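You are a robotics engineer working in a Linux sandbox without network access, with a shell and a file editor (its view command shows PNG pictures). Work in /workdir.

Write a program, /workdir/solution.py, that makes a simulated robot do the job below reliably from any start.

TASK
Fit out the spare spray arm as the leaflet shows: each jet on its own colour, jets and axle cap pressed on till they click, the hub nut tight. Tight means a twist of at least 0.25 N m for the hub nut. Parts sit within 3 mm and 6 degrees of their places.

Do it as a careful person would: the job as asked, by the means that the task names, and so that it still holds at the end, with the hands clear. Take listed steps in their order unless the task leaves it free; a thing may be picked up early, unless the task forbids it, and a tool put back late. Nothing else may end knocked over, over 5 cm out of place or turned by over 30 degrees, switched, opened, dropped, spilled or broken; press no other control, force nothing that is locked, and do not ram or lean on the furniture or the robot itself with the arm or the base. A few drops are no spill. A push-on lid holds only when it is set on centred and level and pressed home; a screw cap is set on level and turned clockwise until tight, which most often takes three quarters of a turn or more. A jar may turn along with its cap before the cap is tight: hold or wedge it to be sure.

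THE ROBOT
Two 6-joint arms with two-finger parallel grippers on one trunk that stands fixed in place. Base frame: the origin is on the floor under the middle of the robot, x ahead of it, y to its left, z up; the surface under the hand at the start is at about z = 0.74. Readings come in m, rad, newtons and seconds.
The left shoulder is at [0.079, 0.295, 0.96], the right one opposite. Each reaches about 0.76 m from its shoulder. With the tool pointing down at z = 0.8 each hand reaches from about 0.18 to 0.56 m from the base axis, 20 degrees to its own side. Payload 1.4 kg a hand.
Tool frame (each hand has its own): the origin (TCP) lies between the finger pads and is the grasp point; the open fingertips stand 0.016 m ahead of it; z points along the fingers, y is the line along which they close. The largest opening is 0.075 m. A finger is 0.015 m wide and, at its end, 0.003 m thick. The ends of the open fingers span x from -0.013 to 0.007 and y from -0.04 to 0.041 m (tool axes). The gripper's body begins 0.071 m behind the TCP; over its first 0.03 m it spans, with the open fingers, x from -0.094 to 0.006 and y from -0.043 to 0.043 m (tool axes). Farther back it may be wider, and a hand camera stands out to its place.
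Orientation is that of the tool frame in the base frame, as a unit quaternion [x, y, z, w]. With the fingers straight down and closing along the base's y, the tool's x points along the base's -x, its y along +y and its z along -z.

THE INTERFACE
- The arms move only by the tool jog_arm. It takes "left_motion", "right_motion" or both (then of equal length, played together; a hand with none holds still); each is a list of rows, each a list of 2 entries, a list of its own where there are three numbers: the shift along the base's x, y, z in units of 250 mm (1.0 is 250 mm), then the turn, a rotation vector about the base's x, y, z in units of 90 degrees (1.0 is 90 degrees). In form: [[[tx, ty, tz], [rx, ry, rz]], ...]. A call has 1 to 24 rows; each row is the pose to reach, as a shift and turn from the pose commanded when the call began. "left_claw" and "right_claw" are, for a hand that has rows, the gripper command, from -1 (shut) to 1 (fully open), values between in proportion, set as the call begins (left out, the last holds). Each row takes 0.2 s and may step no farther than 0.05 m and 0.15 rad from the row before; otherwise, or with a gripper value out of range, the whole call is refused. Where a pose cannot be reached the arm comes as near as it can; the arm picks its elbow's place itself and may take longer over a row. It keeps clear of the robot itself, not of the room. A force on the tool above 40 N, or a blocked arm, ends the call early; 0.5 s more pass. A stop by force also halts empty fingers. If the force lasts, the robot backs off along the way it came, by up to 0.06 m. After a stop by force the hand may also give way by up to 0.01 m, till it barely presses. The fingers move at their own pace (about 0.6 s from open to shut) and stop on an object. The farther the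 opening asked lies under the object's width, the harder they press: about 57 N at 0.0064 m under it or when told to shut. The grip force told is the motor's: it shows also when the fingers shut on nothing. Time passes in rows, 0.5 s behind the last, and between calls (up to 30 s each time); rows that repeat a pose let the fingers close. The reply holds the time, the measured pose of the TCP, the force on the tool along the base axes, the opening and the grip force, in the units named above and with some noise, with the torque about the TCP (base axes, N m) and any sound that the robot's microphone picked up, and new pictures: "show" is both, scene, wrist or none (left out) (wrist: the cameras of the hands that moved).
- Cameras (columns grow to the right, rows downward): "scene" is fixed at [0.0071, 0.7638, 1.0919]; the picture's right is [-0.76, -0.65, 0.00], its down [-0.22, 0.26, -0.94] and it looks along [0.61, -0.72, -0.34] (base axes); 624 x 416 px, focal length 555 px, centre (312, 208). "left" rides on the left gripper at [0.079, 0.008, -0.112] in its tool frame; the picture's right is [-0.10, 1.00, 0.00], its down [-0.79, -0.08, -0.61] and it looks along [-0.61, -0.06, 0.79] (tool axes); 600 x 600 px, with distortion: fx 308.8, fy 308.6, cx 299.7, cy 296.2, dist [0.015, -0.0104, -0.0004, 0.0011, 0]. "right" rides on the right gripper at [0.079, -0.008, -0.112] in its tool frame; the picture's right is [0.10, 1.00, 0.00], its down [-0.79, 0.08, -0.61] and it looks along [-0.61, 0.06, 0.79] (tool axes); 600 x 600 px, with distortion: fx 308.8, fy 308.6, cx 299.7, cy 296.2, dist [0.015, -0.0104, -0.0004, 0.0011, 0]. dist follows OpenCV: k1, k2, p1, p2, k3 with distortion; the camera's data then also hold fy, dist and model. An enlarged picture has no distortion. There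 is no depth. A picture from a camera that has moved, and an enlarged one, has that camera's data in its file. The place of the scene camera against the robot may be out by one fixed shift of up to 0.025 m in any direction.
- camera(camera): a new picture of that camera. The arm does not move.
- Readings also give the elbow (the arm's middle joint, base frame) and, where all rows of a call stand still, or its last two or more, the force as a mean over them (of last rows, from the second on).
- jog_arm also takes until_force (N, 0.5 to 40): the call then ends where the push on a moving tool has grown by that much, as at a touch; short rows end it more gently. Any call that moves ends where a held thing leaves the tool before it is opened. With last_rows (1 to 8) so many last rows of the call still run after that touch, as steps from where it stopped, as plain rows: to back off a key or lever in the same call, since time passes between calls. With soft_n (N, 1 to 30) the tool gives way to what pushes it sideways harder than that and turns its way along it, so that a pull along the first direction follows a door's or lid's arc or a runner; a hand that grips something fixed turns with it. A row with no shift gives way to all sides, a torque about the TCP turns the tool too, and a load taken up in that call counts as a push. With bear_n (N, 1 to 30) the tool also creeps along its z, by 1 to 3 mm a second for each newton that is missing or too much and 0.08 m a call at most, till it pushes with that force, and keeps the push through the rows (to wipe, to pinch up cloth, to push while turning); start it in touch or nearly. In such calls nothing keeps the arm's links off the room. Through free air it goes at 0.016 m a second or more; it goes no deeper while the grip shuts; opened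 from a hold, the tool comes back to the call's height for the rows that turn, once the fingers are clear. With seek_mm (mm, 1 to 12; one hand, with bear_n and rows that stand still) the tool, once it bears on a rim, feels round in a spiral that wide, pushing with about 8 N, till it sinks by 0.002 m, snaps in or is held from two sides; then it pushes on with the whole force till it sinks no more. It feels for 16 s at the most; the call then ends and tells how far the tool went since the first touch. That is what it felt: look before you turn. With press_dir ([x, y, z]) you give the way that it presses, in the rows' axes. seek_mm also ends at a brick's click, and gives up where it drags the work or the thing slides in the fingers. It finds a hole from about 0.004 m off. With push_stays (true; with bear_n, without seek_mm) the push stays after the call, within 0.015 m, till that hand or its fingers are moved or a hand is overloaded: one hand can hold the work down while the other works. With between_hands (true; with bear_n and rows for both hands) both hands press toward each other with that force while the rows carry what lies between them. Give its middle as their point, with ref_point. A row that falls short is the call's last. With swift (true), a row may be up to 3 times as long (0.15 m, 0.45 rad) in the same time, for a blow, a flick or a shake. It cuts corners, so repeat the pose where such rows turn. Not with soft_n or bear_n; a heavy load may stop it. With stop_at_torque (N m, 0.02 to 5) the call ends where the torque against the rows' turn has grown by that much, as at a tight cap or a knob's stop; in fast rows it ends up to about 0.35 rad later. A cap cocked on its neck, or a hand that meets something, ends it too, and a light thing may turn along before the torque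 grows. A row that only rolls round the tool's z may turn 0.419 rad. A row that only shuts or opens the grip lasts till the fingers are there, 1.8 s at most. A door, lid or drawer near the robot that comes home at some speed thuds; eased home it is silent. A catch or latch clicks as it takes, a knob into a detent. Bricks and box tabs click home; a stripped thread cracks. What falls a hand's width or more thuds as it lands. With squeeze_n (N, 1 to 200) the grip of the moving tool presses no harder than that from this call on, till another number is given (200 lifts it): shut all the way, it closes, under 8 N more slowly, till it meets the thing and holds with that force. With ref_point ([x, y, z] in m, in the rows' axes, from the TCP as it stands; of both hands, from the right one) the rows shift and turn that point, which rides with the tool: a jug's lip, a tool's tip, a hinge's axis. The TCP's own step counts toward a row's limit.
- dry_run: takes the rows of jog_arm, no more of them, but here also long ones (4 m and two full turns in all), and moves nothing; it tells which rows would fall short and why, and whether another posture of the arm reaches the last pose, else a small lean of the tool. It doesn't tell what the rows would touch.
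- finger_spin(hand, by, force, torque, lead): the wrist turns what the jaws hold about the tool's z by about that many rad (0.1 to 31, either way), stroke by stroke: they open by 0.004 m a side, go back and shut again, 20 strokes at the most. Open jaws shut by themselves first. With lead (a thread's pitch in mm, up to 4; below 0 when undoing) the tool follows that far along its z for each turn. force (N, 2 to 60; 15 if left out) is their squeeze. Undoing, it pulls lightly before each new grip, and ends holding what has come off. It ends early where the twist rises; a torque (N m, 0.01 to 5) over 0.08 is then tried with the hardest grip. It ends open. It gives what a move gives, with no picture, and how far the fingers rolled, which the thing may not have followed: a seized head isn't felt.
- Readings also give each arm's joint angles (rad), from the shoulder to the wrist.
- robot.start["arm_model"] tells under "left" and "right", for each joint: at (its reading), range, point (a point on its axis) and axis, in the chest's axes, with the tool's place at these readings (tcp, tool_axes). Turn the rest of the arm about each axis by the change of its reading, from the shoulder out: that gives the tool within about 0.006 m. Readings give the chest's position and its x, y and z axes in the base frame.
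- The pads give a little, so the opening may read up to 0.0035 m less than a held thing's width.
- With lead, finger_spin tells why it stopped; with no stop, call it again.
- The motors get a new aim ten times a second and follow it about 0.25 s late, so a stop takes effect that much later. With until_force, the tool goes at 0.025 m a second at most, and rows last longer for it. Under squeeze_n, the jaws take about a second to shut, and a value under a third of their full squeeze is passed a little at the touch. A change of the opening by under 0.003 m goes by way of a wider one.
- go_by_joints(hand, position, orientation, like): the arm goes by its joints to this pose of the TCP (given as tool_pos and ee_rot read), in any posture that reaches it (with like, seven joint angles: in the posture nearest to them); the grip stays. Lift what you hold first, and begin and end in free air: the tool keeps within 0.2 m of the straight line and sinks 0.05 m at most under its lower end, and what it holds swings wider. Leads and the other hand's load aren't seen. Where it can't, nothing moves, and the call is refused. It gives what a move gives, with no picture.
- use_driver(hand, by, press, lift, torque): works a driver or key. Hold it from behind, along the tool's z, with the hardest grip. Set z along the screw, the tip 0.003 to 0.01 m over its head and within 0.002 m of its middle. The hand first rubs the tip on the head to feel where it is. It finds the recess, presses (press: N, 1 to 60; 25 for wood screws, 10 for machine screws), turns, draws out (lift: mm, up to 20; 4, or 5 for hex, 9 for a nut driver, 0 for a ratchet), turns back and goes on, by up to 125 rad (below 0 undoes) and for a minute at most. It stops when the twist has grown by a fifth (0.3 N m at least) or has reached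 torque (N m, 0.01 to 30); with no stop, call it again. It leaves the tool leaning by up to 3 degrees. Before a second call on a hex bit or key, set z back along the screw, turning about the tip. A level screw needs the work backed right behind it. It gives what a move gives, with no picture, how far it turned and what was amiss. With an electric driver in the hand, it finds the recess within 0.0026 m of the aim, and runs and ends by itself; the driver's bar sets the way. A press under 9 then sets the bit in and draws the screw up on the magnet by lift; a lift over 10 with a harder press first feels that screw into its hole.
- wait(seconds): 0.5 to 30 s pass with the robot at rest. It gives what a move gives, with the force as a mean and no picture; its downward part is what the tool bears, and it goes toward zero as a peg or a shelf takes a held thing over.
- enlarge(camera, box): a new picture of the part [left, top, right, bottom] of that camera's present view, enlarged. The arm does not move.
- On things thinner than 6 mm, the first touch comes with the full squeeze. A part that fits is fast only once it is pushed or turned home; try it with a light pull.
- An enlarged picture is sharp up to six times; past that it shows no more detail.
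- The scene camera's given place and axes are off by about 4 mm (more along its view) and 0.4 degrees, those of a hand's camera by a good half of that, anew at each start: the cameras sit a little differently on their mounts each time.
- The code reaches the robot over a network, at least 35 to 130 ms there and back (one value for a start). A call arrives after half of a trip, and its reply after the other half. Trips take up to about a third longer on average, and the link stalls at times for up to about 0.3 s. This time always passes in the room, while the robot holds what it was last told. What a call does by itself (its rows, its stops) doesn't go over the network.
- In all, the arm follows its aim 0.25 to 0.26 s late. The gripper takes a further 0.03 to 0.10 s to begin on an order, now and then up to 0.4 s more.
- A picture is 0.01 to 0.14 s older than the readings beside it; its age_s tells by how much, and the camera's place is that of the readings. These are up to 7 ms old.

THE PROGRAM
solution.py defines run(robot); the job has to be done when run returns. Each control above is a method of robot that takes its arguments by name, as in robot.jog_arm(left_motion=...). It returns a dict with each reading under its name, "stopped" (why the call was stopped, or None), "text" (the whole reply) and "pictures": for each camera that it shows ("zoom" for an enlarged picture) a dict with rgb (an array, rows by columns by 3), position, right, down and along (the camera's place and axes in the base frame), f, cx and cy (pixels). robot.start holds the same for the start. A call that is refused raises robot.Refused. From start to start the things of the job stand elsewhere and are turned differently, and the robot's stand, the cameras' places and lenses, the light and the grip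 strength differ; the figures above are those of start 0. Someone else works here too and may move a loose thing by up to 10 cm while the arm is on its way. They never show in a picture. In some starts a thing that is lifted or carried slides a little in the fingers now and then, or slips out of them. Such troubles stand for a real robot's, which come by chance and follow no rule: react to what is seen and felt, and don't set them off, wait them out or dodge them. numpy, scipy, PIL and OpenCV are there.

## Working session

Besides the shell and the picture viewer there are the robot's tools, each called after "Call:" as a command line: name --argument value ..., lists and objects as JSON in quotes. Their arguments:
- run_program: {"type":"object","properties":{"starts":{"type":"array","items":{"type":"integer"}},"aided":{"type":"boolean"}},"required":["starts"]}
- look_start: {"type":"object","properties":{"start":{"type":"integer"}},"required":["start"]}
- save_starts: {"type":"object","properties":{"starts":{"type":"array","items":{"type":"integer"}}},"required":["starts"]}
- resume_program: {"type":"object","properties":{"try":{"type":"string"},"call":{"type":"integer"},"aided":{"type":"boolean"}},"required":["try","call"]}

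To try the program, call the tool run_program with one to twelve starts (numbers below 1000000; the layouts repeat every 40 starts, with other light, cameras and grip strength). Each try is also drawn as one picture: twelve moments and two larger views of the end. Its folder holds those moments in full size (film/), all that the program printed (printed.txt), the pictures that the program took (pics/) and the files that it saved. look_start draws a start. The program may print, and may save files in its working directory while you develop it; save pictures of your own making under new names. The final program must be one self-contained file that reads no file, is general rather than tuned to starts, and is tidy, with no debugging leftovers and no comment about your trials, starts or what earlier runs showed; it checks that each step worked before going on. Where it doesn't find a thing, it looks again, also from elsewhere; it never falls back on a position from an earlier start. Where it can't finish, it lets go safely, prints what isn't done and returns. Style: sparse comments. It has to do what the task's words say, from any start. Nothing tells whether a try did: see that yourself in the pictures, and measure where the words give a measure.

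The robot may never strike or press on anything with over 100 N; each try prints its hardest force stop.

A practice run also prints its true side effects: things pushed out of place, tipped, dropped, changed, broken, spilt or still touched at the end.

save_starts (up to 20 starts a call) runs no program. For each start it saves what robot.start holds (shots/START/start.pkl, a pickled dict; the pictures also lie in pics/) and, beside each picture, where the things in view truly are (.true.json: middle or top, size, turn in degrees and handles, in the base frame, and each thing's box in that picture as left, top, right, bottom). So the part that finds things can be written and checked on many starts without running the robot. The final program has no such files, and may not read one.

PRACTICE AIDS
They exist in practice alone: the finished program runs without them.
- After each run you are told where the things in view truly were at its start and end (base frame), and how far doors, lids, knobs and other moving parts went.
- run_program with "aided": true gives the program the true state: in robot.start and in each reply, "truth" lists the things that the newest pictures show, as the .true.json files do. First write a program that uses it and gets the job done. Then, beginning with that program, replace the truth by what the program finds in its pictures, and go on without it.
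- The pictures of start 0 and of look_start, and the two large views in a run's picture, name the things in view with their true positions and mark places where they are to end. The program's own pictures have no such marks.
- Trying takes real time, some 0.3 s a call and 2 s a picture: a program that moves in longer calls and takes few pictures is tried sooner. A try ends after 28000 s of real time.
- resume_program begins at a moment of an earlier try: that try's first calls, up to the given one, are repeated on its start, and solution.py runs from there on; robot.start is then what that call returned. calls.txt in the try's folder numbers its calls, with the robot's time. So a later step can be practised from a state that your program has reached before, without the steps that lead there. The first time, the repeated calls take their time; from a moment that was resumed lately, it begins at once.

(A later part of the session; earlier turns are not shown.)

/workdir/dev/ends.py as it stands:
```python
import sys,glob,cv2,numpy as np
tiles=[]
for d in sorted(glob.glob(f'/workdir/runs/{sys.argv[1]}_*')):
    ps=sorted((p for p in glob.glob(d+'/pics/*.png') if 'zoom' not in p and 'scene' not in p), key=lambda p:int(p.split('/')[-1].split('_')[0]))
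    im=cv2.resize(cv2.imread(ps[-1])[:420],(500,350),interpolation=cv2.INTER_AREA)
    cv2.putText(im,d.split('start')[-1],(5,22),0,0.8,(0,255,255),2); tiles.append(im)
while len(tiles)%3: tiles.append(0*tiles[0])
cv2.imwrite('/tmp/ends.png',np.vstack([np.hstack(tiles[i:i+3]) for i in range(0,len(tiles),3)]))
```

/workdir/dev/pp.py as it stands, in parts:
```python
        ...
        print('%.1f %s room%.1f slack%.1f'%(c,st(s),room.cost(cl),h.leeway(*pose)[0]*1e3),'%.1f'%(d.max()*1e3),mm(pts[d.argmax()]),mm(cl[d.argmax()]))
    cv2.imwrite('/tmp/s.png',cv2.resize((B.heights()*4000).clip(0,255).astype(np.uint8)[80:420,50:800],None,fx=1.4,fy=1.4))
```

View /tmp/ends.png

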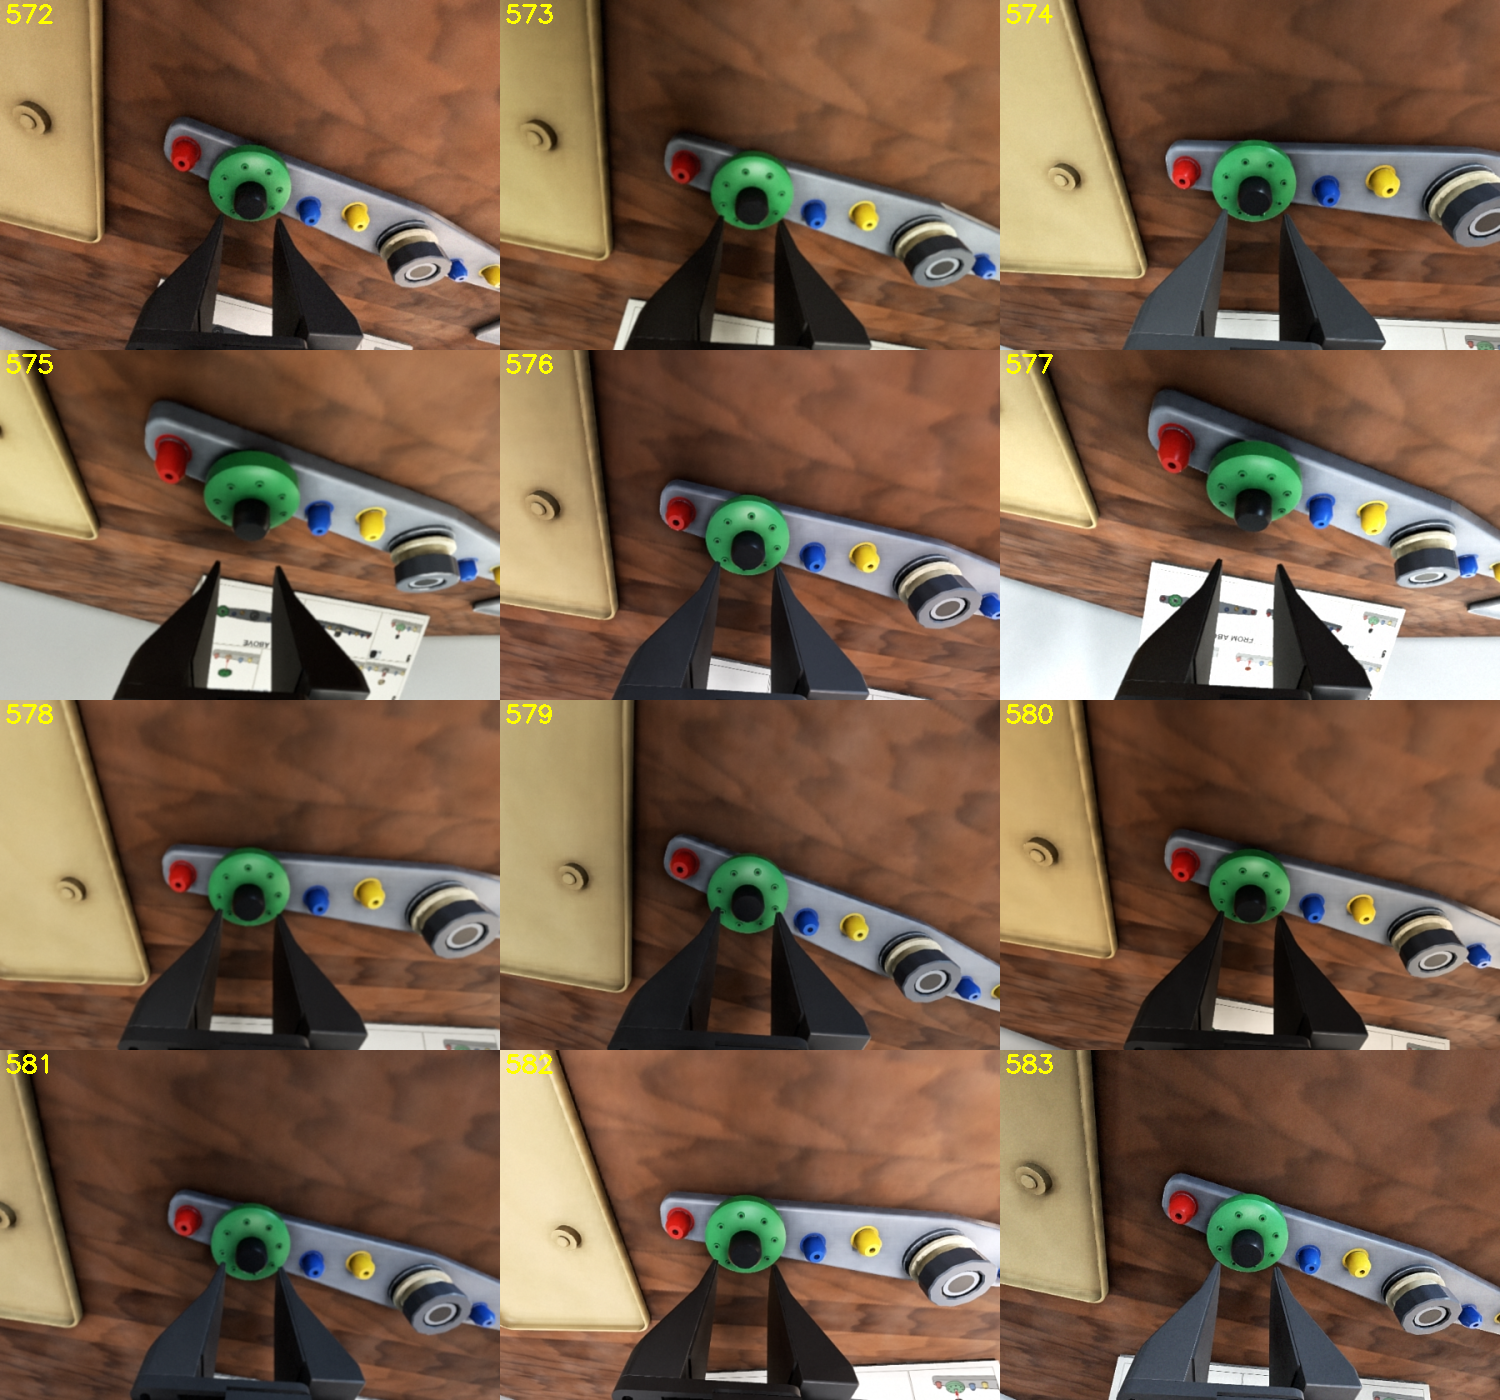

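Call:
run_program --starts '[624,625,626,627,628,629,630,631,632,633,634,635]'

```text
start 624: the program ran to its end; ended at 935 s after 685 calls; force stops 0; side effects: none; picture: runs/035_start624/film.png
truly, at the start (base frame, m): spare spray arm middle [0.512, -0.095, 0.766], turned -92.0 degrees; hub seal middle [0.454, 0.207, 0.755], turned -90.0 degrees; bearing bush middle [0.614, 0.298, 0.75], turned -148.0 degrees; thrust washer middle [0.529, -0.389, 0.754], turned -90.0 degrees; spray disc middle [0.373, -0.4, 0.751], turned -160.0 degrees; red spray jet middle [0.639, 0.102, 0.748], turned 53.0 degrees; blue spray jet middle [0.658, 0.144, 0.748], turned 152.0 degrees; yellow spray jet middle [0.628, -0.414, 0.752], turned -90.0 degrees; blue spray jet middle [0.624, 0.387, 0.748], turned -71.0 degrees; yellow spray jet middle [0.506, 0.248, 0.752], turned -5.0 degrees; blue spray jet middle [0.499, -0.443, 0.752], turned -127.0 degrees; red spray jet middle [0.358, 0.347, 0.748], turned 53.0 degrees; hub nut middle [0.322, 0.098, 0.748], turned -56.0 degrees; axle cap middle [0.708, -0.383, 0.748], turned -44.0 degrees; green glass cloth middle [0.476, 0.46, 0.764], its own corners [[0.521, 0.504, 0.743], [0.487, 0.399, 0.741], [0.533, 0.416, 0.773], [0.449, 0.571, 0.741]], 20% lying open; grey narrow tray middle [0.489, 0.243, 0.747], turned -90.0 degrees
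truly, at the end (base frame, m): spare spray arm middle [0.482, -0.058, 0.766], turned -97.0 degrees; hub seal middle [0.482, -0.059, 0.763], turned -123.0 degrees; bearing bush middle [0.482, -0.058, 0.772], turned 129.0 degrees; spray disc middle [0.465, -0.208, 0.77], turned 153.0 degrees; red spray jet middle [0.459, -0.255, 0.766], turned 0.0 degrees; blue spray jet middle [0.503, 0.095, 0.766], turned 145.0 degrees; blue spray jet middle [0.497, 0.013, 0.766], turned -107.0 degrees; yellow spray jet middle [0.492, 0.056, 0.766], turned -21.0 degrees; blue spray jet middle [0.476, -0.155, 0.766], turned -114.0 degrees; red spray jet middle [0.505, 0.136, 0.766], turned 44.0 degrees; hub nut middle [0.482, -0.058, 0.786], turned -88.0 degrees; axle cap middle [0.465, -0.207, 0.786], turned -25.0 degrees; green glass cloth middle [0.476, 0.46, 0.764], its own corners [[0.521, 0.504, 0.743], [0.487, 0.399, 0.741], [0.533, 0.416, 0.773], [0.449, 0.571, 0.741]], 20% lying open; beige narrow tray middle [0.489, -0.427, 0.747], turned -90.0 degrees; red tea towel middle [0.509, -0.619, 0.76], its own corners [[0.392, -0.624, 0.741], [0.483, -0.659, 0.741], [0.637, -0.568, 0.741], [0.544, -0.649, 0.774]], 17% lying open; grey narrow tray middle [0.49, 0.244, 0.747], turned -90.0 degrees

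start 625: the program ran to its end; ended at 933 s after 672 calls; force stops 0; side effects: none; picture: runs/035_start625/film.png
truly, at the start (base frame, m): spare spray arm middle [0.515, -0.163, 0.766], turned -90.0 degrees; hub seal middle [0.454, 0.137, 0.755], turned -90.0 degrees; bearing bush middle [0.674, 0.072, 0.746], turned -174.0 degrees; thrust washer middle [0.529, -0.46, 0.754], turned -90.0 degrees; spray disc middle [0.42, -0.543, 0.751], turned -68.0 degrees; red spray jet middle [0.731, 0.227, 0.748], turned 167.0 degrees; blue spray jet middle [0.75, 0.117, 0.748], turned -3.0 degrees; yellow spray jet middle [0.621, -0.347, 0.748], turned 69.0 degrees; blue spray jet middle [0.581, 0.218, 0.752], turned -176.0 degrees; yellow spray jet middle [0.352, -0.044, 0.748], turned 83.0 degrees; blue spray jet middle [0.655, -0.401, 0.748], turned -176.0 degrees; red spray jet middle [0.328, 0.246, 0.748], turned 118.0 degrees; hub nut middle [0.332, 0.022, 0.748], turned -16.0 degrees; axle cap middle [0.337, -0.343, 0.748], turned -152.0 degrees; green glass cloth middle [0.476, 0.39, 0.764], its own corners [[0.521, 0.433, 0.743], [0.487, 0.328, 0.741], [0.533, 0.345, 0.773], [0.449, 0.5, 0.741]], 20% lying open; grey narrow tray middle [0.489, 0.173, 0.747], turned -90.0 degrees
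truly, at the end (base frame, m): spare spray arm middle [0.513, -0.162, 0.766], turned -92.0 degrees; hub seal middle [0.514, -0.162, 0.763], turned -136.0 degrees; bearing bush middle [0.514, -0.162, 0.772], turned 148.0 degrees; spray disc middle [0.507, -0.312, 0.77], turned -40.0 degrees; red spray jet middle [0.506, -0.36, 0.766], turned 122.0 degrees; blue spray jet middle [0.522, -0.091, 0.766], turned -29.0 degrees; yellow spray jet middle [0.505, -0.222, 0.766], turned 81.0 degrees; blue spray jet middle [0.522, -0.008, 0.766], turned 168.0 degrees; yellow spray jet middle [0.514, -0.047, 0.766], turned 69.0 degrees; blue spray jet middle [0.515, -0.259, 0.766], turned -163.0 degrees; red spray jet middle [0.521, 0.033, 0.766], turned 128.0 degrees; hub nut middle [0.513, -0.162, 0.786], turned -62.0 degrees; axle cap middle [0.508, -0.312, 0.786], turned -145.0 degrees; beige narrow tray middle [0.489, -0.498, 0.747], turned -90.0 degrees; green glass cloth middle [0.476, 0.39, 0.764], its own corners [[0.521, 0.433, 0.743], [0.487, 0.328, 0.741], [0.533, 0.345, 0.773], [0.449, 0.5, 0.741]], 20% lying open; red tea towel middle [0.509, -0.69, 0.76], its own corners [[0.392, -0.695, 0.741], [0.483, -0.73, 0.741], [0.637, -0.639, 0.741], [0.544, -0.72, 0.774]], 17% lying open

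start 626: the program ran to its end; ended at 752 s after 590 calls; force stops 0; side effects: none; picture: runs/035_start626/film.png
truly, at the start (base frame, m): spare spray arm middle [0.444, 0.049, 0.766], turned -90.0 degrees; hub seal middle [0.384, 0.349, 0.755], turned -90.0 degrees; bearing bush middle [0.353, 0.519, 0.746], turned 56.0 degrees; thrust washer middle [0.459, -0.263, 0.754], turned -88.0 degrees; spray disc middle [0.63, -0.358, 0.747], turned -121.0 degrees; red spray jet middle [0.545, 0.336, 0.752], turned 2.0 degrees; blue spray jet middle [0.479, 0.419, 0.752], turned 30.0 degrees; yellow spray jet middle [0.302, -0.265, 0.752], turned -151.0 degrees; blue spray jet middle [0.585, 0.486, 0.748], turned 138.0 degrees; yellow spray jet middle [0.279, 0.274, 0.748], turned 137.0 degrees; blue spray jet middle [0.504, -0.288, 0.752], turned -131.0 degrees; red spray jet middle [0.588, 0.411, 0.748], turned -47.0 degrees; hub nut middle [0.29, 0.214, 0.748], turned -148.0 degrees; axle cap middle [0.611, -0.197, 0.748], turned -51.0 degrees; grey narrow tray middle [0.419, 0.385, 0.747], turned -90.0 degrees; red tea towel middle [0.438, -0.478, 0.76], its own corners [[0.321, -0.483, 0.741], [0.413, -0.518, 0.741], [0.566, -0.427, 0.741], [0.474, -0.508, 0.774]], 17% lying open
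truly, at the end (base frame, m): spare spray arm middle [0.449, 0.049, 0.766], turned -92.0 degrees; bearing bush middle [0.449, 0.049, 0.772], turned -7.0 degrees; spray disc middle [0.445, -0.102, 0.77], turned -158.0 degrees; red spray jet middle [0.455, 0.243, 0.766], turned -8.0 degrees; blue spray jet middle [0.457, 0.203, 0.766], turned 9.0 degrees; yellow spray jet middle [0.441, -0.011, 0.766], turned -138.0 degrees; blue spray jet middle [0.458, 0.12, 0.766], turned 72.0 degrees; blue spray jet middle [0.451, -0.049, 0.766], turned -112.0 degrees; hub nut middle [0.449, 0.049, 0.786], turned -175.0 degrees; axle cap middle [0.444, -0.101, 0.786], turned -44.0 degrees; green glass cloth middle [0.405, 0.602, 0.764], its own corners [[0.45, 0.645, 0.742], [0.416, 0.541, 0.741], [0.46, 0.556, 0.772], [0.378, 0.713, 0.741]], 20% lying open; red tea towel middle [0.438, -0.478, 0.76], its own corners [[0.321, -0.483, 0.741], [0.413, -0.518, 0.741], [0.566, -0.427, 0.741], [0.474, -0.508, 0.774]], 17% lying open; grey narrow tray middle [0.419, 0.385, 0.747], turned -90.0 degrees; beige narrow tray middle [0.421, -0.303, 0.747], turned -88.0 degrees

start 627: the program ran to its end; ended at 842 s after 636 calls; force stops 0; side effects: none; picture: runs/035_start627/film.png
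truly, at the start (base frame, m): spare spray arm middle [0.444, -0.021, 0.766], turned -90.0 degrees; hub seal middle [0.388, 0.279, 0.755], turned -94.0 degrees; bearing bush middle [0.279, 0.475, 0.746], turned -17.0 degrees; thrust washer middle [0.459, -0.318, 0.754], turned -90.0 degrees; spray disc middle [0.284, -0.175, 0.747], turned -138.0 degrees; red spray jet middle [0.471, 0.418, 0.748], turned -93.0 degrees; blue spray jet middle [0.624, 0.34, 0.748], turned -123.0 degrees; yellow spray jet middle [0.559, -0.203, 0.748], turned 177.0 degrees; blue spray jet middle [0.253, 0.143, 0.748], turned -50.0 degrees; yellow spray jet middle [0.386, 0.382, 0.752], turned 23.0 degrees; blue spray jet middle [0.382, -0.249, 0.748], turned 73.0 degrees; red spray jet middle [0.584, 0.241, 0.748], turned 161.0 degrees; hub nut middle [0.421, 0.346, 0.752], turned -47.0 degrees; axle cap middle [0.424, -0.364, 0.752], turned -27.0 degrees; grey narrow tray middle [0.425, 0.313, 0.747], turned -94.0 degrees; beige narrow tray middle [0.419, -0.356, 0.747], turned -90.0 degrees
truly, at the end (base frame, m): spare spray arm middle [0.438, -0.02, 0.766], turned -93.0 degrees; hub seal middle [0.438, -0.02, 0.763], turned -114.0 degrees; bearing bush middle [0.438, -0.02, 0.772], turned -110.0 degrees; spray disc middle [0.431, -0.17, 0.77], turned 132.0 degrees; red spray jet middle [0.448, 0.175, 0.766], turned -109.0 degrees; blue spray jet middle [0.448, 0.051, 0.766], turned -173.0 degrees; yellow spray jet middle [0.429, -0.08, 0.766], turned -176.0 degrees; blue spray jet middle [0.449, 0.134, 0.766], turned -6.0 degrees; yellow spray jet middle [0.44, 0.095, 0.766], turned 95.0 degrees; blue spray jet middle [0.439, -0.117, 0.766], turned 75.0 degrees; hub nut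 middle [0.438, -0.02, 0.786], turned -98.0 degrees; axle cap middle [0.431, -0.17, 0.786], turned -7.0 degrees; green glass cloth middle [0.405, 0.531, 0.764], its own corners [[0.45, 0.575, 0.743], [0.416, 0.47, 0.741], [0.462, 0.487, 0.773], [0.378, 0.642, 0.741]], 20% lying open; red tea towel middle [0.438, -0.549, 0.76], its own corners [[0.321, -0.554, 0.741], [0.413, -0.588, 0.741], [0.566, -0.497, 0.741], [0.474, -0.579, 0.774]], 17% lying open; beige narrow tray middle [0.418, -0.356, 0.747], turned -90.0 degrees; grey narrow tray middle [0.425, 0.313, 0.747], turned -94.0 degrees

start 628: the program ran to its end; ended at 848 s after 641 calls; force stops 0; side effects: none; picture: runs/035_start628/film.png
truly, at the start (base frame, m): spare spray arm middle [0.515, -0.163, 0.766], turned -90.0 degrees; hub seal middle [0.454, 0.137, 0.755], turned -90.0 degrees; bearing bush middle [0.542, 0.137, 0.75], turned 136.0 degrees; thrust washer middle [0.529, -0.46, 0.754], turned -90.0 degrees; spray disc middle [0.437, -0.451, 0.751], turned 155.0 degrees; red spray jet middle [0.652, 0.043, 0.748], turned 179.0 degrees; blue spray jet middle [0.649, 0.252, 0.748], turned -44.0 degrees; yellow spray jet middle [0.573, -0.393, 0.748], turned 89.0 degrees; blue spray jet middle [0.337, 0.029, 0.748], turned 118.0 degrees; yellow spray jet middle [0.501, 0.24, 0.752], turned 43.0 degrees; blue spray jet middle [0.623, -0.484, 0.752], turned 176.0 degrees; red spray jet middle [0.614, 0.208, 0.752], turned -22.0 degrees; hub nut middle [0.324, 0.274, 0.748], turned 36.0 degrees; axle cap middle [0.417, -0.375, 0.748], turned 32.0 degrees; grey narrow tray middle [0.489, 0.173, 0.747], turned -90.0 degrees; green glass cloth middle [0.476, 0.39, 0.764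], its own corners [[0.521, 0.433, 0.743], [0.487, 0.328, 0.741], [0.533, 0.345, 0.773], [0.449, 0.5, 0.741]], 20% lying open
truly, at the end (base frame, m): spare spray arm middle [0.521, -0.162, 0.766], turned -94.0 degrees; hub seal middle [0.521, -0.162, 0.763], turned -137.0 degrees; bearing bush middle [0.52, -0.162, 0.772], turned 99.0 degrees; spray disc middle [0.511, -0.312, 0.77], turned 163.0 degrees; red spray jet middle [0.509, -0.359, 0.766], turned 122.0 degrees; blue spray jet middle [0.531, -0.09, 0.766], turned -117.0 degrees; yellow spray jet middle [0.511, -0.221, 0.766], turned 112.0 degrees; blue spray jet middle [0.533, -0.007, 0.766], turned 126.0 degrees; yellow spray jet middle [0.524, -0.047, 0.766], turned 111.0 degrees; blue spray jet middle [0.52, -0.259, 0.766], turned 177.0 degrees; red spray jet middle [0.533, 0.033, 0.766], turned -33.0 degrees; hub nut middle [0.521, -0.162, 0.786], turned -51.0 degrees; axle cap middle [0.511, -0.312, 0.786], turned 23.0 degrees; beige narrow tray middle [0.489, -0.5, 0.747], turned -90.0 degrees; green glass cloth middle [0.476, 0.39, 0.764], its own corners [[0.521, 0.433, 0.743], [0.487, 0.328, 0.741], [0.533, 0.345, 0.773], [0.449, 0.5, 0.741]], 20% lying open; red tea towel middle [0.509, -0.69, 0.76], its own corners [[0.392, -0.695, 0.741], [0.483, -0.73, 0.741], [0.637, -0.639, 0.741], [0.544, -0.72, 0.774]], 17% lying open

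start 629: the program ran to its end; ended at 846 s after 619 calls; force stops 0; side effects: none; picture: runs/035_start629/film.png
truly, at the start (base frame, m): spare spray arm middle [0.444, -0.163, 0.766], turned -90.0 degrees; hub seal middle [0.384, 0.137, 0.755], turned -90.0 degrees; bearing bush middle [0.251, 0.276, 0.746], turned -123.0 degrees; thrust washer middle [0.461, -0.471, 0.754], turned -86.0 degrees; spray disc middle [0.54, -0.482, 0.751], turned 143.0 degrees; red spray jet middle [0.544, 0.318, 0.748], turned 0.0 degrees; blue spray jet middle [0.338, 0.074, 0.748], turned 171.0 degrees; yellow spray jet middle [0.64, -0.436, 0.748], turned -128.0 degrees; blue spray jet middle [0.45, 0.18, 0.752], turned -104.0 degrees; yellow spray jet middle [0.585, 0.069, 0.748], turned 121.0 degrees; blue spray jet middle [0.557, -0.377, 0.748], turned 174.0 degrees; red spray jet middle [0.239, 0.149, 0.748], turned 62.0 degrees; hub nut middle [0.273, 0.031, 0.748], turned -145.0 degrees; axle cap middle [0.403, -0.562, 0.752], turned -46.0 degrees; grey narrow tray middle [0.419, 0.173, 0.747], turned -90.0 degrees; beige narrow tray middle [0.424, -0.511, 0.747], turned -86.0 degrees
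truly, at the end (base frame, m): spare spray arm middle [0.445, -0.157, 0.766], turned -93.0 degrees; hub seal middle [0.445, -0.157, 0.763], turned -122.0 degrees; bearing bush middle [0.445, -0.157, 0.772], turned 164.0 degrees; spray disc middle [0.439, -0.307, 0.77], turned 78.0 degrees; red spray jet middle [0.436, -0.355, 0.766], turned -80.0 degrees; blue spray jet middle [0.455, -0.002, 0.766], turned -151.0 degrees; yellow spray jet middle [0.436, -0.216, 0.766], turned -97.0 degrees; blue spray jet middle [0.455, -0.085, 0.766], turned -144.0 degrees; yellow spray jet middle [0.446, -0.042, 0.766], turned 117.0 degrees; blue spray jet middle [0.446, -0.254, 0.766], turned 175.0 degrees; red spray jet middle [0.454, 0.038, 0.766], turned 34.0 degrees; hub nut middle [0.445, -0.157, 0.786], turned 174.0 degrees; axle cap middle [0.438, -0.307, 0.786], turned -40.0 degrees; beige narrow tray middle [0.424, -0.511, 0.747], turned -86.0 degrees; green glass cloth middle [0.405, 0.39, 0.764], its own corners [[0.45, 0.433, 0.743], [0.416, 0.328, 0.741], [0.462, 0.345, 0.773], [0.378, 0.5, 0.741]], 20% lying open; red tea towel middle [0.438, -0.69, 0.76], its own corners [[0.321, -0.695, 0.741], [0.413, -0.73, 0.741], [0.566, -0.639, 0.741], [0.474, -0.72, 0.774]], 17% lying open

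start 630: the program ran to its end; ended at 965 s after 689 calls; force stops 0; side effects: none; picture: runs/035_start630/film.png
truly, at the start (base frame, m): spare spray arm middle [0.515, -0.092, 0.766], turned -90.0 degrees; hub seal middle [0.454, 0.207, 0.755], turned -90.0 degrees; bearing bush middle [0.339, 0.403, 0.746], turned -165.0 degrees; thrust washer middle [0.529, -0.389, 0.754], turned -90.0 degrees; spray disc middle [0.387, -0.382, 0.751], turned -153.0 degrees; red spray jet middle [0.632, 0.077, 0.748], turned 32.0 degrees; blue spray jet middle [0.371, 0.267, 0.752], turned 117.0 degrees; yellow spray jet middle [0.326, -0.273, 0.748], turned -26.0 degrees; blue spray jet middle [0.656, 0.125, 0.748], turned -140.0 degrees; yellow spray jet middle [0.366, 0.111, 0.748], turned -118.0 degrees; blue spray jet middle [0.602, -0.288, 0.748], turned 125.0 degrees; red spray jet middle [0.38, 0.211, 0.752], turned 146.0 degrees; hub nut middle [0.306, 0.14, 0.748], turned 166.0 degrees; axle cap middle [0.679, -0.442, 0.748], turned -101.0 degrees; grey narrow tray middle [0.489, 0.243, 0.747], turned -90.0 degrees; beige narrow tray middle [0.489, -0.427, 0.747], turned -90.0 degrees
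truly, at the end (base frame, m): spare spray arm middle [0.52, -0.097, 0.766], turned -92.0 degrees; hub seal middle [0.521, -0.097, 0.763], turned -123.0 degrees; bearing bush middle [0.521, -0.097, 0.772], turned 91.0 degrees; spray disc middle [0.515, -0.247, 0.77], turned -167.0 degrees; blue spray jet middle [0.529, 0.058, 0.766], turned 98.0 degrees; blue spray jet middle [0.529, -0.025, 0.766], turned -141.0 degrees; yellow spray jet middle [0.521, 0.018, 0.766], turned -120.0 degrees; red spray jet middle [0.528, 0.098, 0.766], turned 149.0 degrees; hub nut middle [0.52, -0.097, 0.786], turned 124.0 degrees; axle cap middle [0.515, -0.247, 0.786], turned -45.0 degrees; green glass cloth middle [0.476, 0.46, 0.764], its own corners [[0.521, 0.504, 0.743], [0.487, 0.399, 0.741], [0.533, 0.416, 0.773], [0.449, 0.571, 0.741]], 20% lying open; beige narrow tray middle [0.49, -0.425, 0.747], turned -90.0 degrees; red tea towel middle [0.509, -0.619, 0.76], its own corners [[0.392, -0.624, 0.741], [0.483, -0.659, 0.741], [0.637, -0.568, 0.741], [0.544, -0.649, 0.774]], 17% lying open; grey narrow tray middle [0.489, 0.243, 0.747], turned -90.0 degrees

start 631: the program ran to its end; ended at 844 s after 625 calls; force stops 0; side effects: none; picture: runs/035_start631/film.png
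truly, at the start (base frame, m): spare spray arm middle [0.476, 0.021, 0.766], turned -87.0 degrees; hub seal middle [0.418, 0.327, 0.755], turned -91.0 degrees; bearing bush middle [0.308, 0.18, 0.746], turned 16.0 degrees; thrust washer middle [0.501, -0.297, 0.754], turned -88.0 degrees; spray disc middle [0.322, -0.166, 0.747], turned -15.0 degrees; red spray jet middle [0.387, 0.396, 0.752], turned 113.0 degrees; blue spray jet middle [0.51, 0.296, 0.752], turned 128.0 degrees; yellow spray jet middle [0.333, -0.376, 0.752], turned -86.0 degrees; blue spray jet middle [0.579, 0.371, 0.752], turned -160.0 degrees; yellow spray jet middle [0.664, 0.4, 0.748], turned -133.0 degrees; blue spray jet middle [0.418, -0.196, 0.748], turned -19.0 degrees; red spray jet middle [0.29, 0.39, 0.748], turned -101.0 degrees; hub nut middle [0.441, 0.418, 0.752], turned -153.0 degrees; axle cap middle [0.424, -0.381, 0.752], turned 118.0 degrees; green glass cloth middle [0.441, 0.567, 0.764], its own corners [[0.485, 0.61, 0.743], [0.451, 0.505, 0.741], [0.498, 0.522, 0.773], [0.414, 0.677, 0.741]], 20% lying open; beige narrow tray middle [0.462, -0.337, 0.747], turned -88.0 degrees
truly, at the end (base frame, m): spare spray arm middle [0.485, 0.017, 0.766], turned -89.0 degrees; hub seal middle [0.484, 0.017, 0.763], turned -117.0 degrees; bearing bush middle [0.484, 0.017, 0.772], turned 16.0 degrees; spray disc middle [0.486, -0.133, 0.77], turned -81.0 degrees; red spray jet middle [0.483, 0.212, 0.766], turned -162.0 degrees; blue spray jet middle [0.486, 0.172, 0.766], turned 30.0 degrees; yellow spray jet middle [0.479, -0.043, 0.766], turned -67.0 degrees; blue spray jet middle [0.49, 0.089, 0.766], turned 153.0 degrees; yellow spray jet middle [0.48, 0.132, 0.766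], turned -158.0 degrees; blue spray jet middle [0.491, -0.08, 0.766], turned -19.0 degrees; red spray jet middle [0.487, -0.181, 0.766], turned 180.0 degrees; hub nut middle [0.485, 0.017, 0.786], turned 87.0 degrees; axle cap middle [0.486, -0.133, 0.786], turned 138.0 degrees; green glass cloth middle [0.441, 0.567, 0.764], its own corners [[0.485, 0.61, 0.743], [0.451, 0.505, 0.741], [0.498, 0.522, 0.773], [0.414, 0.677, 0.741]], 20% lying open; red tea towel middle [0.473, -0.513, 0.76], its own corners [[0.356, -0.518, 0.741], [0.448, -0.553, 0.741], [0.602, -0.462, 0.741], [0.509, -0.543, 0.774]], 17% lying open; grey narrow tray middle [0.453, 0.363, 0.747], turned -91.0 degrees

start 632: the program ran to its end; ended at 799 s after 608 calls; force stops 0; side effects: none; picture: runs/035_start632/film.png
truly, at the start (base frame, m): spare spray arm middle [0.479, 0.014, 0.766], turned -90.0 degrees; hub seal middle [0.426, 0.308, 0.755], turned -93.0 degrees; bearing bush middle [0.323, 0.199, 0.746], turned -94.0 degrees; spray disc middle [0.368, -0.209, 0.747], turned -146.0 degrees; red spray jet middle [0.272, 0.26, 0.748], turned -72.0 degrees; blue spray jet middle [0.494, 0.289, 0.752], turned -94.0 degrees; yellow spray jet middle [0.284, -0.241, 0.748], turned -167.0 degrees; blue spray jet middle [0.583, 0.454, 0.748], turned 32.0 degrees; yellow spray jet middle [0.575, 0.337, 0.752], turned 73.0 degrees; blue spray jet middle [0.465, -0.376, 0.752], turned 34.0 degrees; red spray jet middle [0.289, 0.479, 0.748], turned 116.0 degrees; hub nut middle [0.717, 0.391, 0.748], turned -112.0 degrees; axle cap middle [0.671, -0.235, 0.748], turned 109.0 degrees; grey narrow tray middle [0.463, 0.342, 0.747], turned -93.0 degrees; beige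 narrow tray middle [0.454, -0.321, 0.747], turned -90.0 degrees; green glass cloth middle [0.441, 0.567, 0.764], its own corners [[0.485, 0.61, 0.743], [0.451, 0.505, 0.741], [0.498, 0.522, 0.773], [0.414, 0.677, 0.741]], 20% lying open
truly, at the end (base frame, m): spare spray arm middle [0.487, 0.017, 0.766], turned -91.0 degrees; hub seal middle [0.488, 0.017, 0.763], turned -116.0 degrees; bearing bush middle [0.487, 0.017, 0.772], turned -109.0 degrees; spray disc middle [0.485, -0.132, 0.77], turned 106.0 degrees; blue spray jet middle [0.492, 0.172, 0.766], turned -99.0 degrees; yellow spray jet middle [0.48, -0.043, 0.766], turned 133.0 degrees; blue spray jet middle [0.494, 0.089, 0.766], turned 17.0 degrees; yellow spray jet middle [0.485, 0.132, 0.766], turned 52.0 degrees; blue spray jet middle [0.491, -0.08, 0.766], turned 49.0 degrees; red spray jet middle [0.49, 0.212, 0.766], turned 74.0 degrees; hub nut middle [0.487, 0.017, 0.786], turned -167.0 degrees; axle cap middle [0.485, -0.133, 0.786], turned 115.0 degrees; green glass cloth middle [0.441, 0.567, 0.764], its own corners [[0.485, 0.61, 0.743], [0.451, 0.505, 0.741], [0.498, 0.522, 0.773], [0.414, 0.677, 0.741]], 20% lying open; red tea towel middle [0.473, -0.513, 0.76], its own corners [[0.356, -0.518, 0.741], [0.448, -0.553, 0.741], [0.602, -0.462, 0.741], [0.509, -0.543, 0.774]], 17% lying open; grey narrow tray middle [0.463, 0.342, 0.747], turned -93.0 degrees; beige narrow tray middle [0.454, -0.321, 0.747], turned -90.0 degrees

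start 633: the program ran to its end; ended at 799 s after 620 calls; force stops 0; side effects: none; picture: runs/035_start633/film.png
truly, at the start (base frame, m): spare spray arm middle [0.373, -0.092, 0.766], turned -90.0 degrees; hub seal middle [0.313, 0.207, 0.755], turned -90.0 degrees; bearing bush middle [0.497, 0.121, 0.746], turned 18.0 degrees; thrust washer middle [0.388, -0.389, 0.754], turned -90.0 degrees; spray disc middle [0.531, -0.37, 0.747], turned -151.0 degrees; red spray jet middle [0.232, 0.046, 0.748], turned 112.0 degrees; blue spray jet middle [0.437, 0.332, 0.748], turned -4.0 degrees; yellow spray jet middle [0.272, 0.257, 0.752], turned -125.0 degrees; blue spray jet middle [0.541, -0.461, 0.748], turned -111.0 degrees; red spray jet middle [0.562, 0.184, 0.748], turned 115.0 degrees; hub nut middle [0.264, 0.11, 0.748], turned -132.0 degrees; axle cap middle [0.474, -0.322, 0.748], turned -8.0 degrees; grey narrow tray middle [0.348, 0.243, 0.747], turned -90.0 degrees; green glass cloth middle [0.334, 0.46, 0.764], its own corners [[0.379, 0.504, 0.743], [0.345, 0.399, 0.741], [0.392, 0.416, 0.773], [0.308, 0.571, 0.741]], 20% lying open; spray arm leaflet middle [0.656, -0.114, 0.873], turned -85.0 degrees; beige narrow tray middle [0.348, -0.427, 0.747], turned -90.0 degrees
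truly, at the end (base frame, m): spare spray arm middle [0.368, -0.094, 0.766], turned -93.0 degrees; hub seal middle [0.368, -0.094, 0.763], turned -104.0 degrees; bearing bush middle [0.368, -0.094, 0.772], turned 3.0 degrees; spray disc middle [0.361, -0.244, 0.77], turned 170.0 degrees; red spray jet middle [0.377, 0.101, 0.766], turned 155.0 degrees; blue spray jet middle [0.379, 0.061, 0.766], turned -124.0 degrees; yellow spray jet middle [0.36, -0.154, 0.766], turned -156.0 degrees; blue spray jet middle [0.378, -0.023, 0.766], turned 164.0 degrees; yellow spray jet middle [0.37, 0.021, 0.766], turned -109.0 degrees; blue spray jet middle [0.369, -0.191, 0.766], turned -95.0 degrees; red spray jet middle [0.359, -0.292, 0.766], turned 19.0 degrees; hub nut middle [0.368, -0.094, 0.786], turned -177.0 degrees; axle cap middle [0.362, -0.244, 0.786], turned 2.0 degrees; green glass cloth middle [0.334, 0.46, 0.764], its own corners [[0.379, 0.504, 0.743], [0.345, 0.399, 0.741], [0.392, 0.416, 0.773], [0.308, 0.571, 0.741]], 20% lying open; red tea towel middle [0.367, -0.619, 0.76], its own corners [[0.25, -0.624, 0.741], [0.342, -0.659, 0.741], [0.496, -0.568, 0.741], [0.403, -0.649, 0.774]], 17% lying open; beige narrow tray middle [0.348, -0.427, 0.747], turned -90.0 degrees

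start 634: the program ran to its end; ended at 786 s after 622 calls; force stops 0; side effects: none; picture: runs/035_start634/film.png
truly, at the start (base frame, m): spare spray arm middle [0.444, -0.021, 0.766], turned -90.0 degrees; hub seal middle [0.384, 0.278, 0.755], turned -90.0 degrees; bearing bush middle [0.512, 0.359, 0.75], turned 18.0 degrees; thrust washer middle [0.459, -0.318, 0.754], turned -90.0 degrees; spray disc middle [0.334, -0.39, 0.751], turned 85.0 degrees; red spray jet middle [0.309, 0.357, 0.752], turned 135.0 degrees; blue spray jet middle [0.586, 0.397, 0.748], turned 146.0 degrees; yellow spray jet middle [0.529, -0.218, 0.748], turned -75.0 degrees; blue spray jet middle [0.285, 0.123, 0.748], turned -6.0 degrees; yellow spray jet middle [0.309, 0.416, 0.748], turned -6.0 degrees; blue spray jet middle [0.291, -0.19, 0.748], turned 73.0 degrees; red spray jet middle [0.498, 0.46, 0.748], turned -46.0 degrees; hub nut middle [0.263, 0.182, 0.748], turned 156.0 degrees; axle cap middle [0.637, -0.429, 0.748], turned 155.0 degrees; beige narrow tray middle [0.419, -0.356, 0.747], turned -90.0 degrees; red tea towel middle [0.438, -0.549, 0.76], its own corners [[0.321, -0.554, 0.741], [0.413, -0.588, 0.741], [0.566, -0.497, 0.741], [0.474, -0.579, 0.774]], 17% lying open
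truly, at the end (base frame, m): spare spray arm middle [0.438, -0.022, 0.766], turned -93.0 degrees; hub seal middle [0.438, -0.022, 0.763], turned -114.0 degrees; bearing bush middle [0.438, -0.022, 0.772], turned 24.0 degrees; spray disc middle [0.432, -0.172, 0.77], turned 34.0 degrees; blue spray jet middle [0.448, 0.05, 0.766], turned 90.0 degrees; yellow spray jet middle [0.43, -0.081, 0.766], turned -77.0 degrees; blue spray jet middle [0.448, 0.133, 0.766], turned 6.0 degrees; yellow spray jet middle [0.44, 0.093, 0.766], turned -78.0 degrees; blue spray jet middle [0.439, -0.119, 0.766], turned 40.0 degrees; red spray jet middle [0.447, 0.173, 0.766], turned -66.0 degrees; hub nut middle [0.438, -0.022, 0.786], turned 172.0 degrees; axle cap middle [0.432, -0.172, 0.786], turned 177.0 degrees; green glass cloth middle [0.405, 0.531, 0.764], its own corners [[0.45, 0.575, 0.743], [0.416, 0.47, 0.741], [0.463, 0.487, 0.773], [0.378, 0.642, 0.741]], 20% lying open; red tea towel middle [0.438, -0.549, 0.76], its own corners [[0.321, -0.554, 0.741], [0.413, -0.588, 0.741], [0.566, -0.497, 0.741], [0.474, -0.579, 0.774]], 17% lying open; beige narrow tray middle [0.419, -0.356, 0.747], turned -90.0 degrees; grey narrow tray middle [0.419, 0.314, 0.747], turned -90.0 degrees

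start 635: the program ran to its end; ended at 769 s after 584 calls; force stops 0; side effects: none; picture: runs/035_start635/film.png
truly, at the start (base frame, m): spare spray arm middle [0.409, -0.057, 0.766], turned -90.0 degrees; hub seal middle [0.348, 0.243, 0.755], turned -90.0 degrees; bearing bush middle [0.505, 0.32, 0.75], turned 36.0 degrees; thrust washer middle [0.426, -0.369, 0.754], turned -89.0 degrees; spray disc middle [0.608, -0.396, 0.747], turned 54.0 degrees; red spray jet middle [0.245, 0.063, 0.748], turned 3.0 degrees; blue spray jet middle [0.427, 0.381, 0.748], turned 97.0 degrees; yellow spray jet middle [0.283, -0.357, 0.752], turned 129.0 degrees; blue spray jet middle [0.553, 0.145, 0.748], turned -171.0 degrees; yellow spray jet middle [0.455, 0.216, 0.752], turned -172.0 degrees; blue spray jet middle [0.242, -0.212, 0.748], turned 138.0 degrees; red spray jet middle [0.23, 0.107, 0.748], turned 70.0 degrees; hub nut middle [0.38, 0.331, 0.752], turned -124.0 degrees; axle cap middle [0.395, -0.435, 0.752], turned -135.0 degrees; beige narrow tray middle [0.387, -0.408, 0.747], turned -89.0 degrees; red tea towel middle [0.402, -0.584, 0.76], its own corners [[0.285, -0.589, 0.741], [0.377, -0.624, 0.741], [0.531, -0.533, 0.741], [0.438, -0.614, 0.774]], 17% lying open
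truly, at the end (base frame, m): spare spray arm middle [0.407, -0.057, 0.766], turned -91.0 degrees; hub seal middle [0.407, -0.057, 0.763], turned -108.0 degrees; bearing bush middle [0.407, -0.057, 0.772], turned -2.0 degrees; spray disc middle [0.405, -0.207, 0.77], turned 20.0 degrees; red spray jet middle [0.411, 0.138, 0.766], turned 69.0 degrees; blue spray jet middle [0.413, 0.098, 0.766], turned 77.0 degrees; yellow spray jet middle [0.4, -0.117, 0.766], turned -174.0 degrees; blue spray jet middle [0.415, 0.015, 0.766], turned 167.0 degrees; yellow spray jet middle [0.405, 0.058, 0.766], turned 92.0 degrees; blue spray jet middle [0.411, -0.154, 0.766], turned 92.0 degrees; red spray jet middle [0.404, -0.255, 0.766], turned 37.0 degrees; hub nut middle [0.407, -0.057, 0.786], turned -113.0 degrees; axle cap middle [0.405, -0.207, 0.786], turned -107.0 degrees; green glass cloth middle [0.37, 0.496, 0.764], its own corners [[0.415, 0.539, 0.743], [0.381, 0.435, 0.741], [0.427, 0.451, 0.773], [0.343, 0.606, 0.741]], 20% lying open; red tea towel middle [0.402, -0.584, 0.76], its own corners [[0.285, -0.589, 0.741], [0.377, -0.624, 0.741], [0.531, -0.533, 0.741], [0.438, -0.614, 0.774]], 17% lying open; beige narrow tray middle [0.386, -0.408, 0.747], turned -89.0 degrees
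```

```bash
cd /workdir; cat runs/035_*/printed.txt | wc -c; python3 dev/ends.py 035; python3 - <<'E'
import glob,cv2,numpy as np
tiles=[]
for p in sorted(glob.glob('/workdir/runs/035_start624/film/*.png'))+sorted(glob.glob('/workdir/runs/035_start626/film/*.png'))[-4:]:
    im=cv2.imread(p); h,w=im.shape[:2]
    im=cv2.resize(im[int(h*.28):int(h*.85),int(w*.33):int(w*.85)],(350,256))
    cv2.putText(im,p.split('start')[-1].replace('/film/',' ')[:-4],(5,20),0,0.6,(0,255,255),2); tiles.append(im)
cv2.imwrite('/tmp/s.png',np.vstack([np.hstack(tiles[i:i+4]) for i in range(0,16,4)]))
E
cat runs/035_start624/pics/$(ls runs/035_start624/pics | grep json | sed -n 6p) | head -c 700
```

```text
0
{"position": [0.2486, -0.4519, 1.0219], "right": [0.549, 0.8356, -0.0183], "down": [0.6019, -0.38, 0.7024], "along": [0.58, -0.3966, -0.7116], "f": 308.8, "cx": 299.7, "cy": 296.2, "fy": 308.6, "dist": [0.015, -0.0104, -0.0004, 0.0011, 0], "model": "radial", "age_s": 0.097}
```

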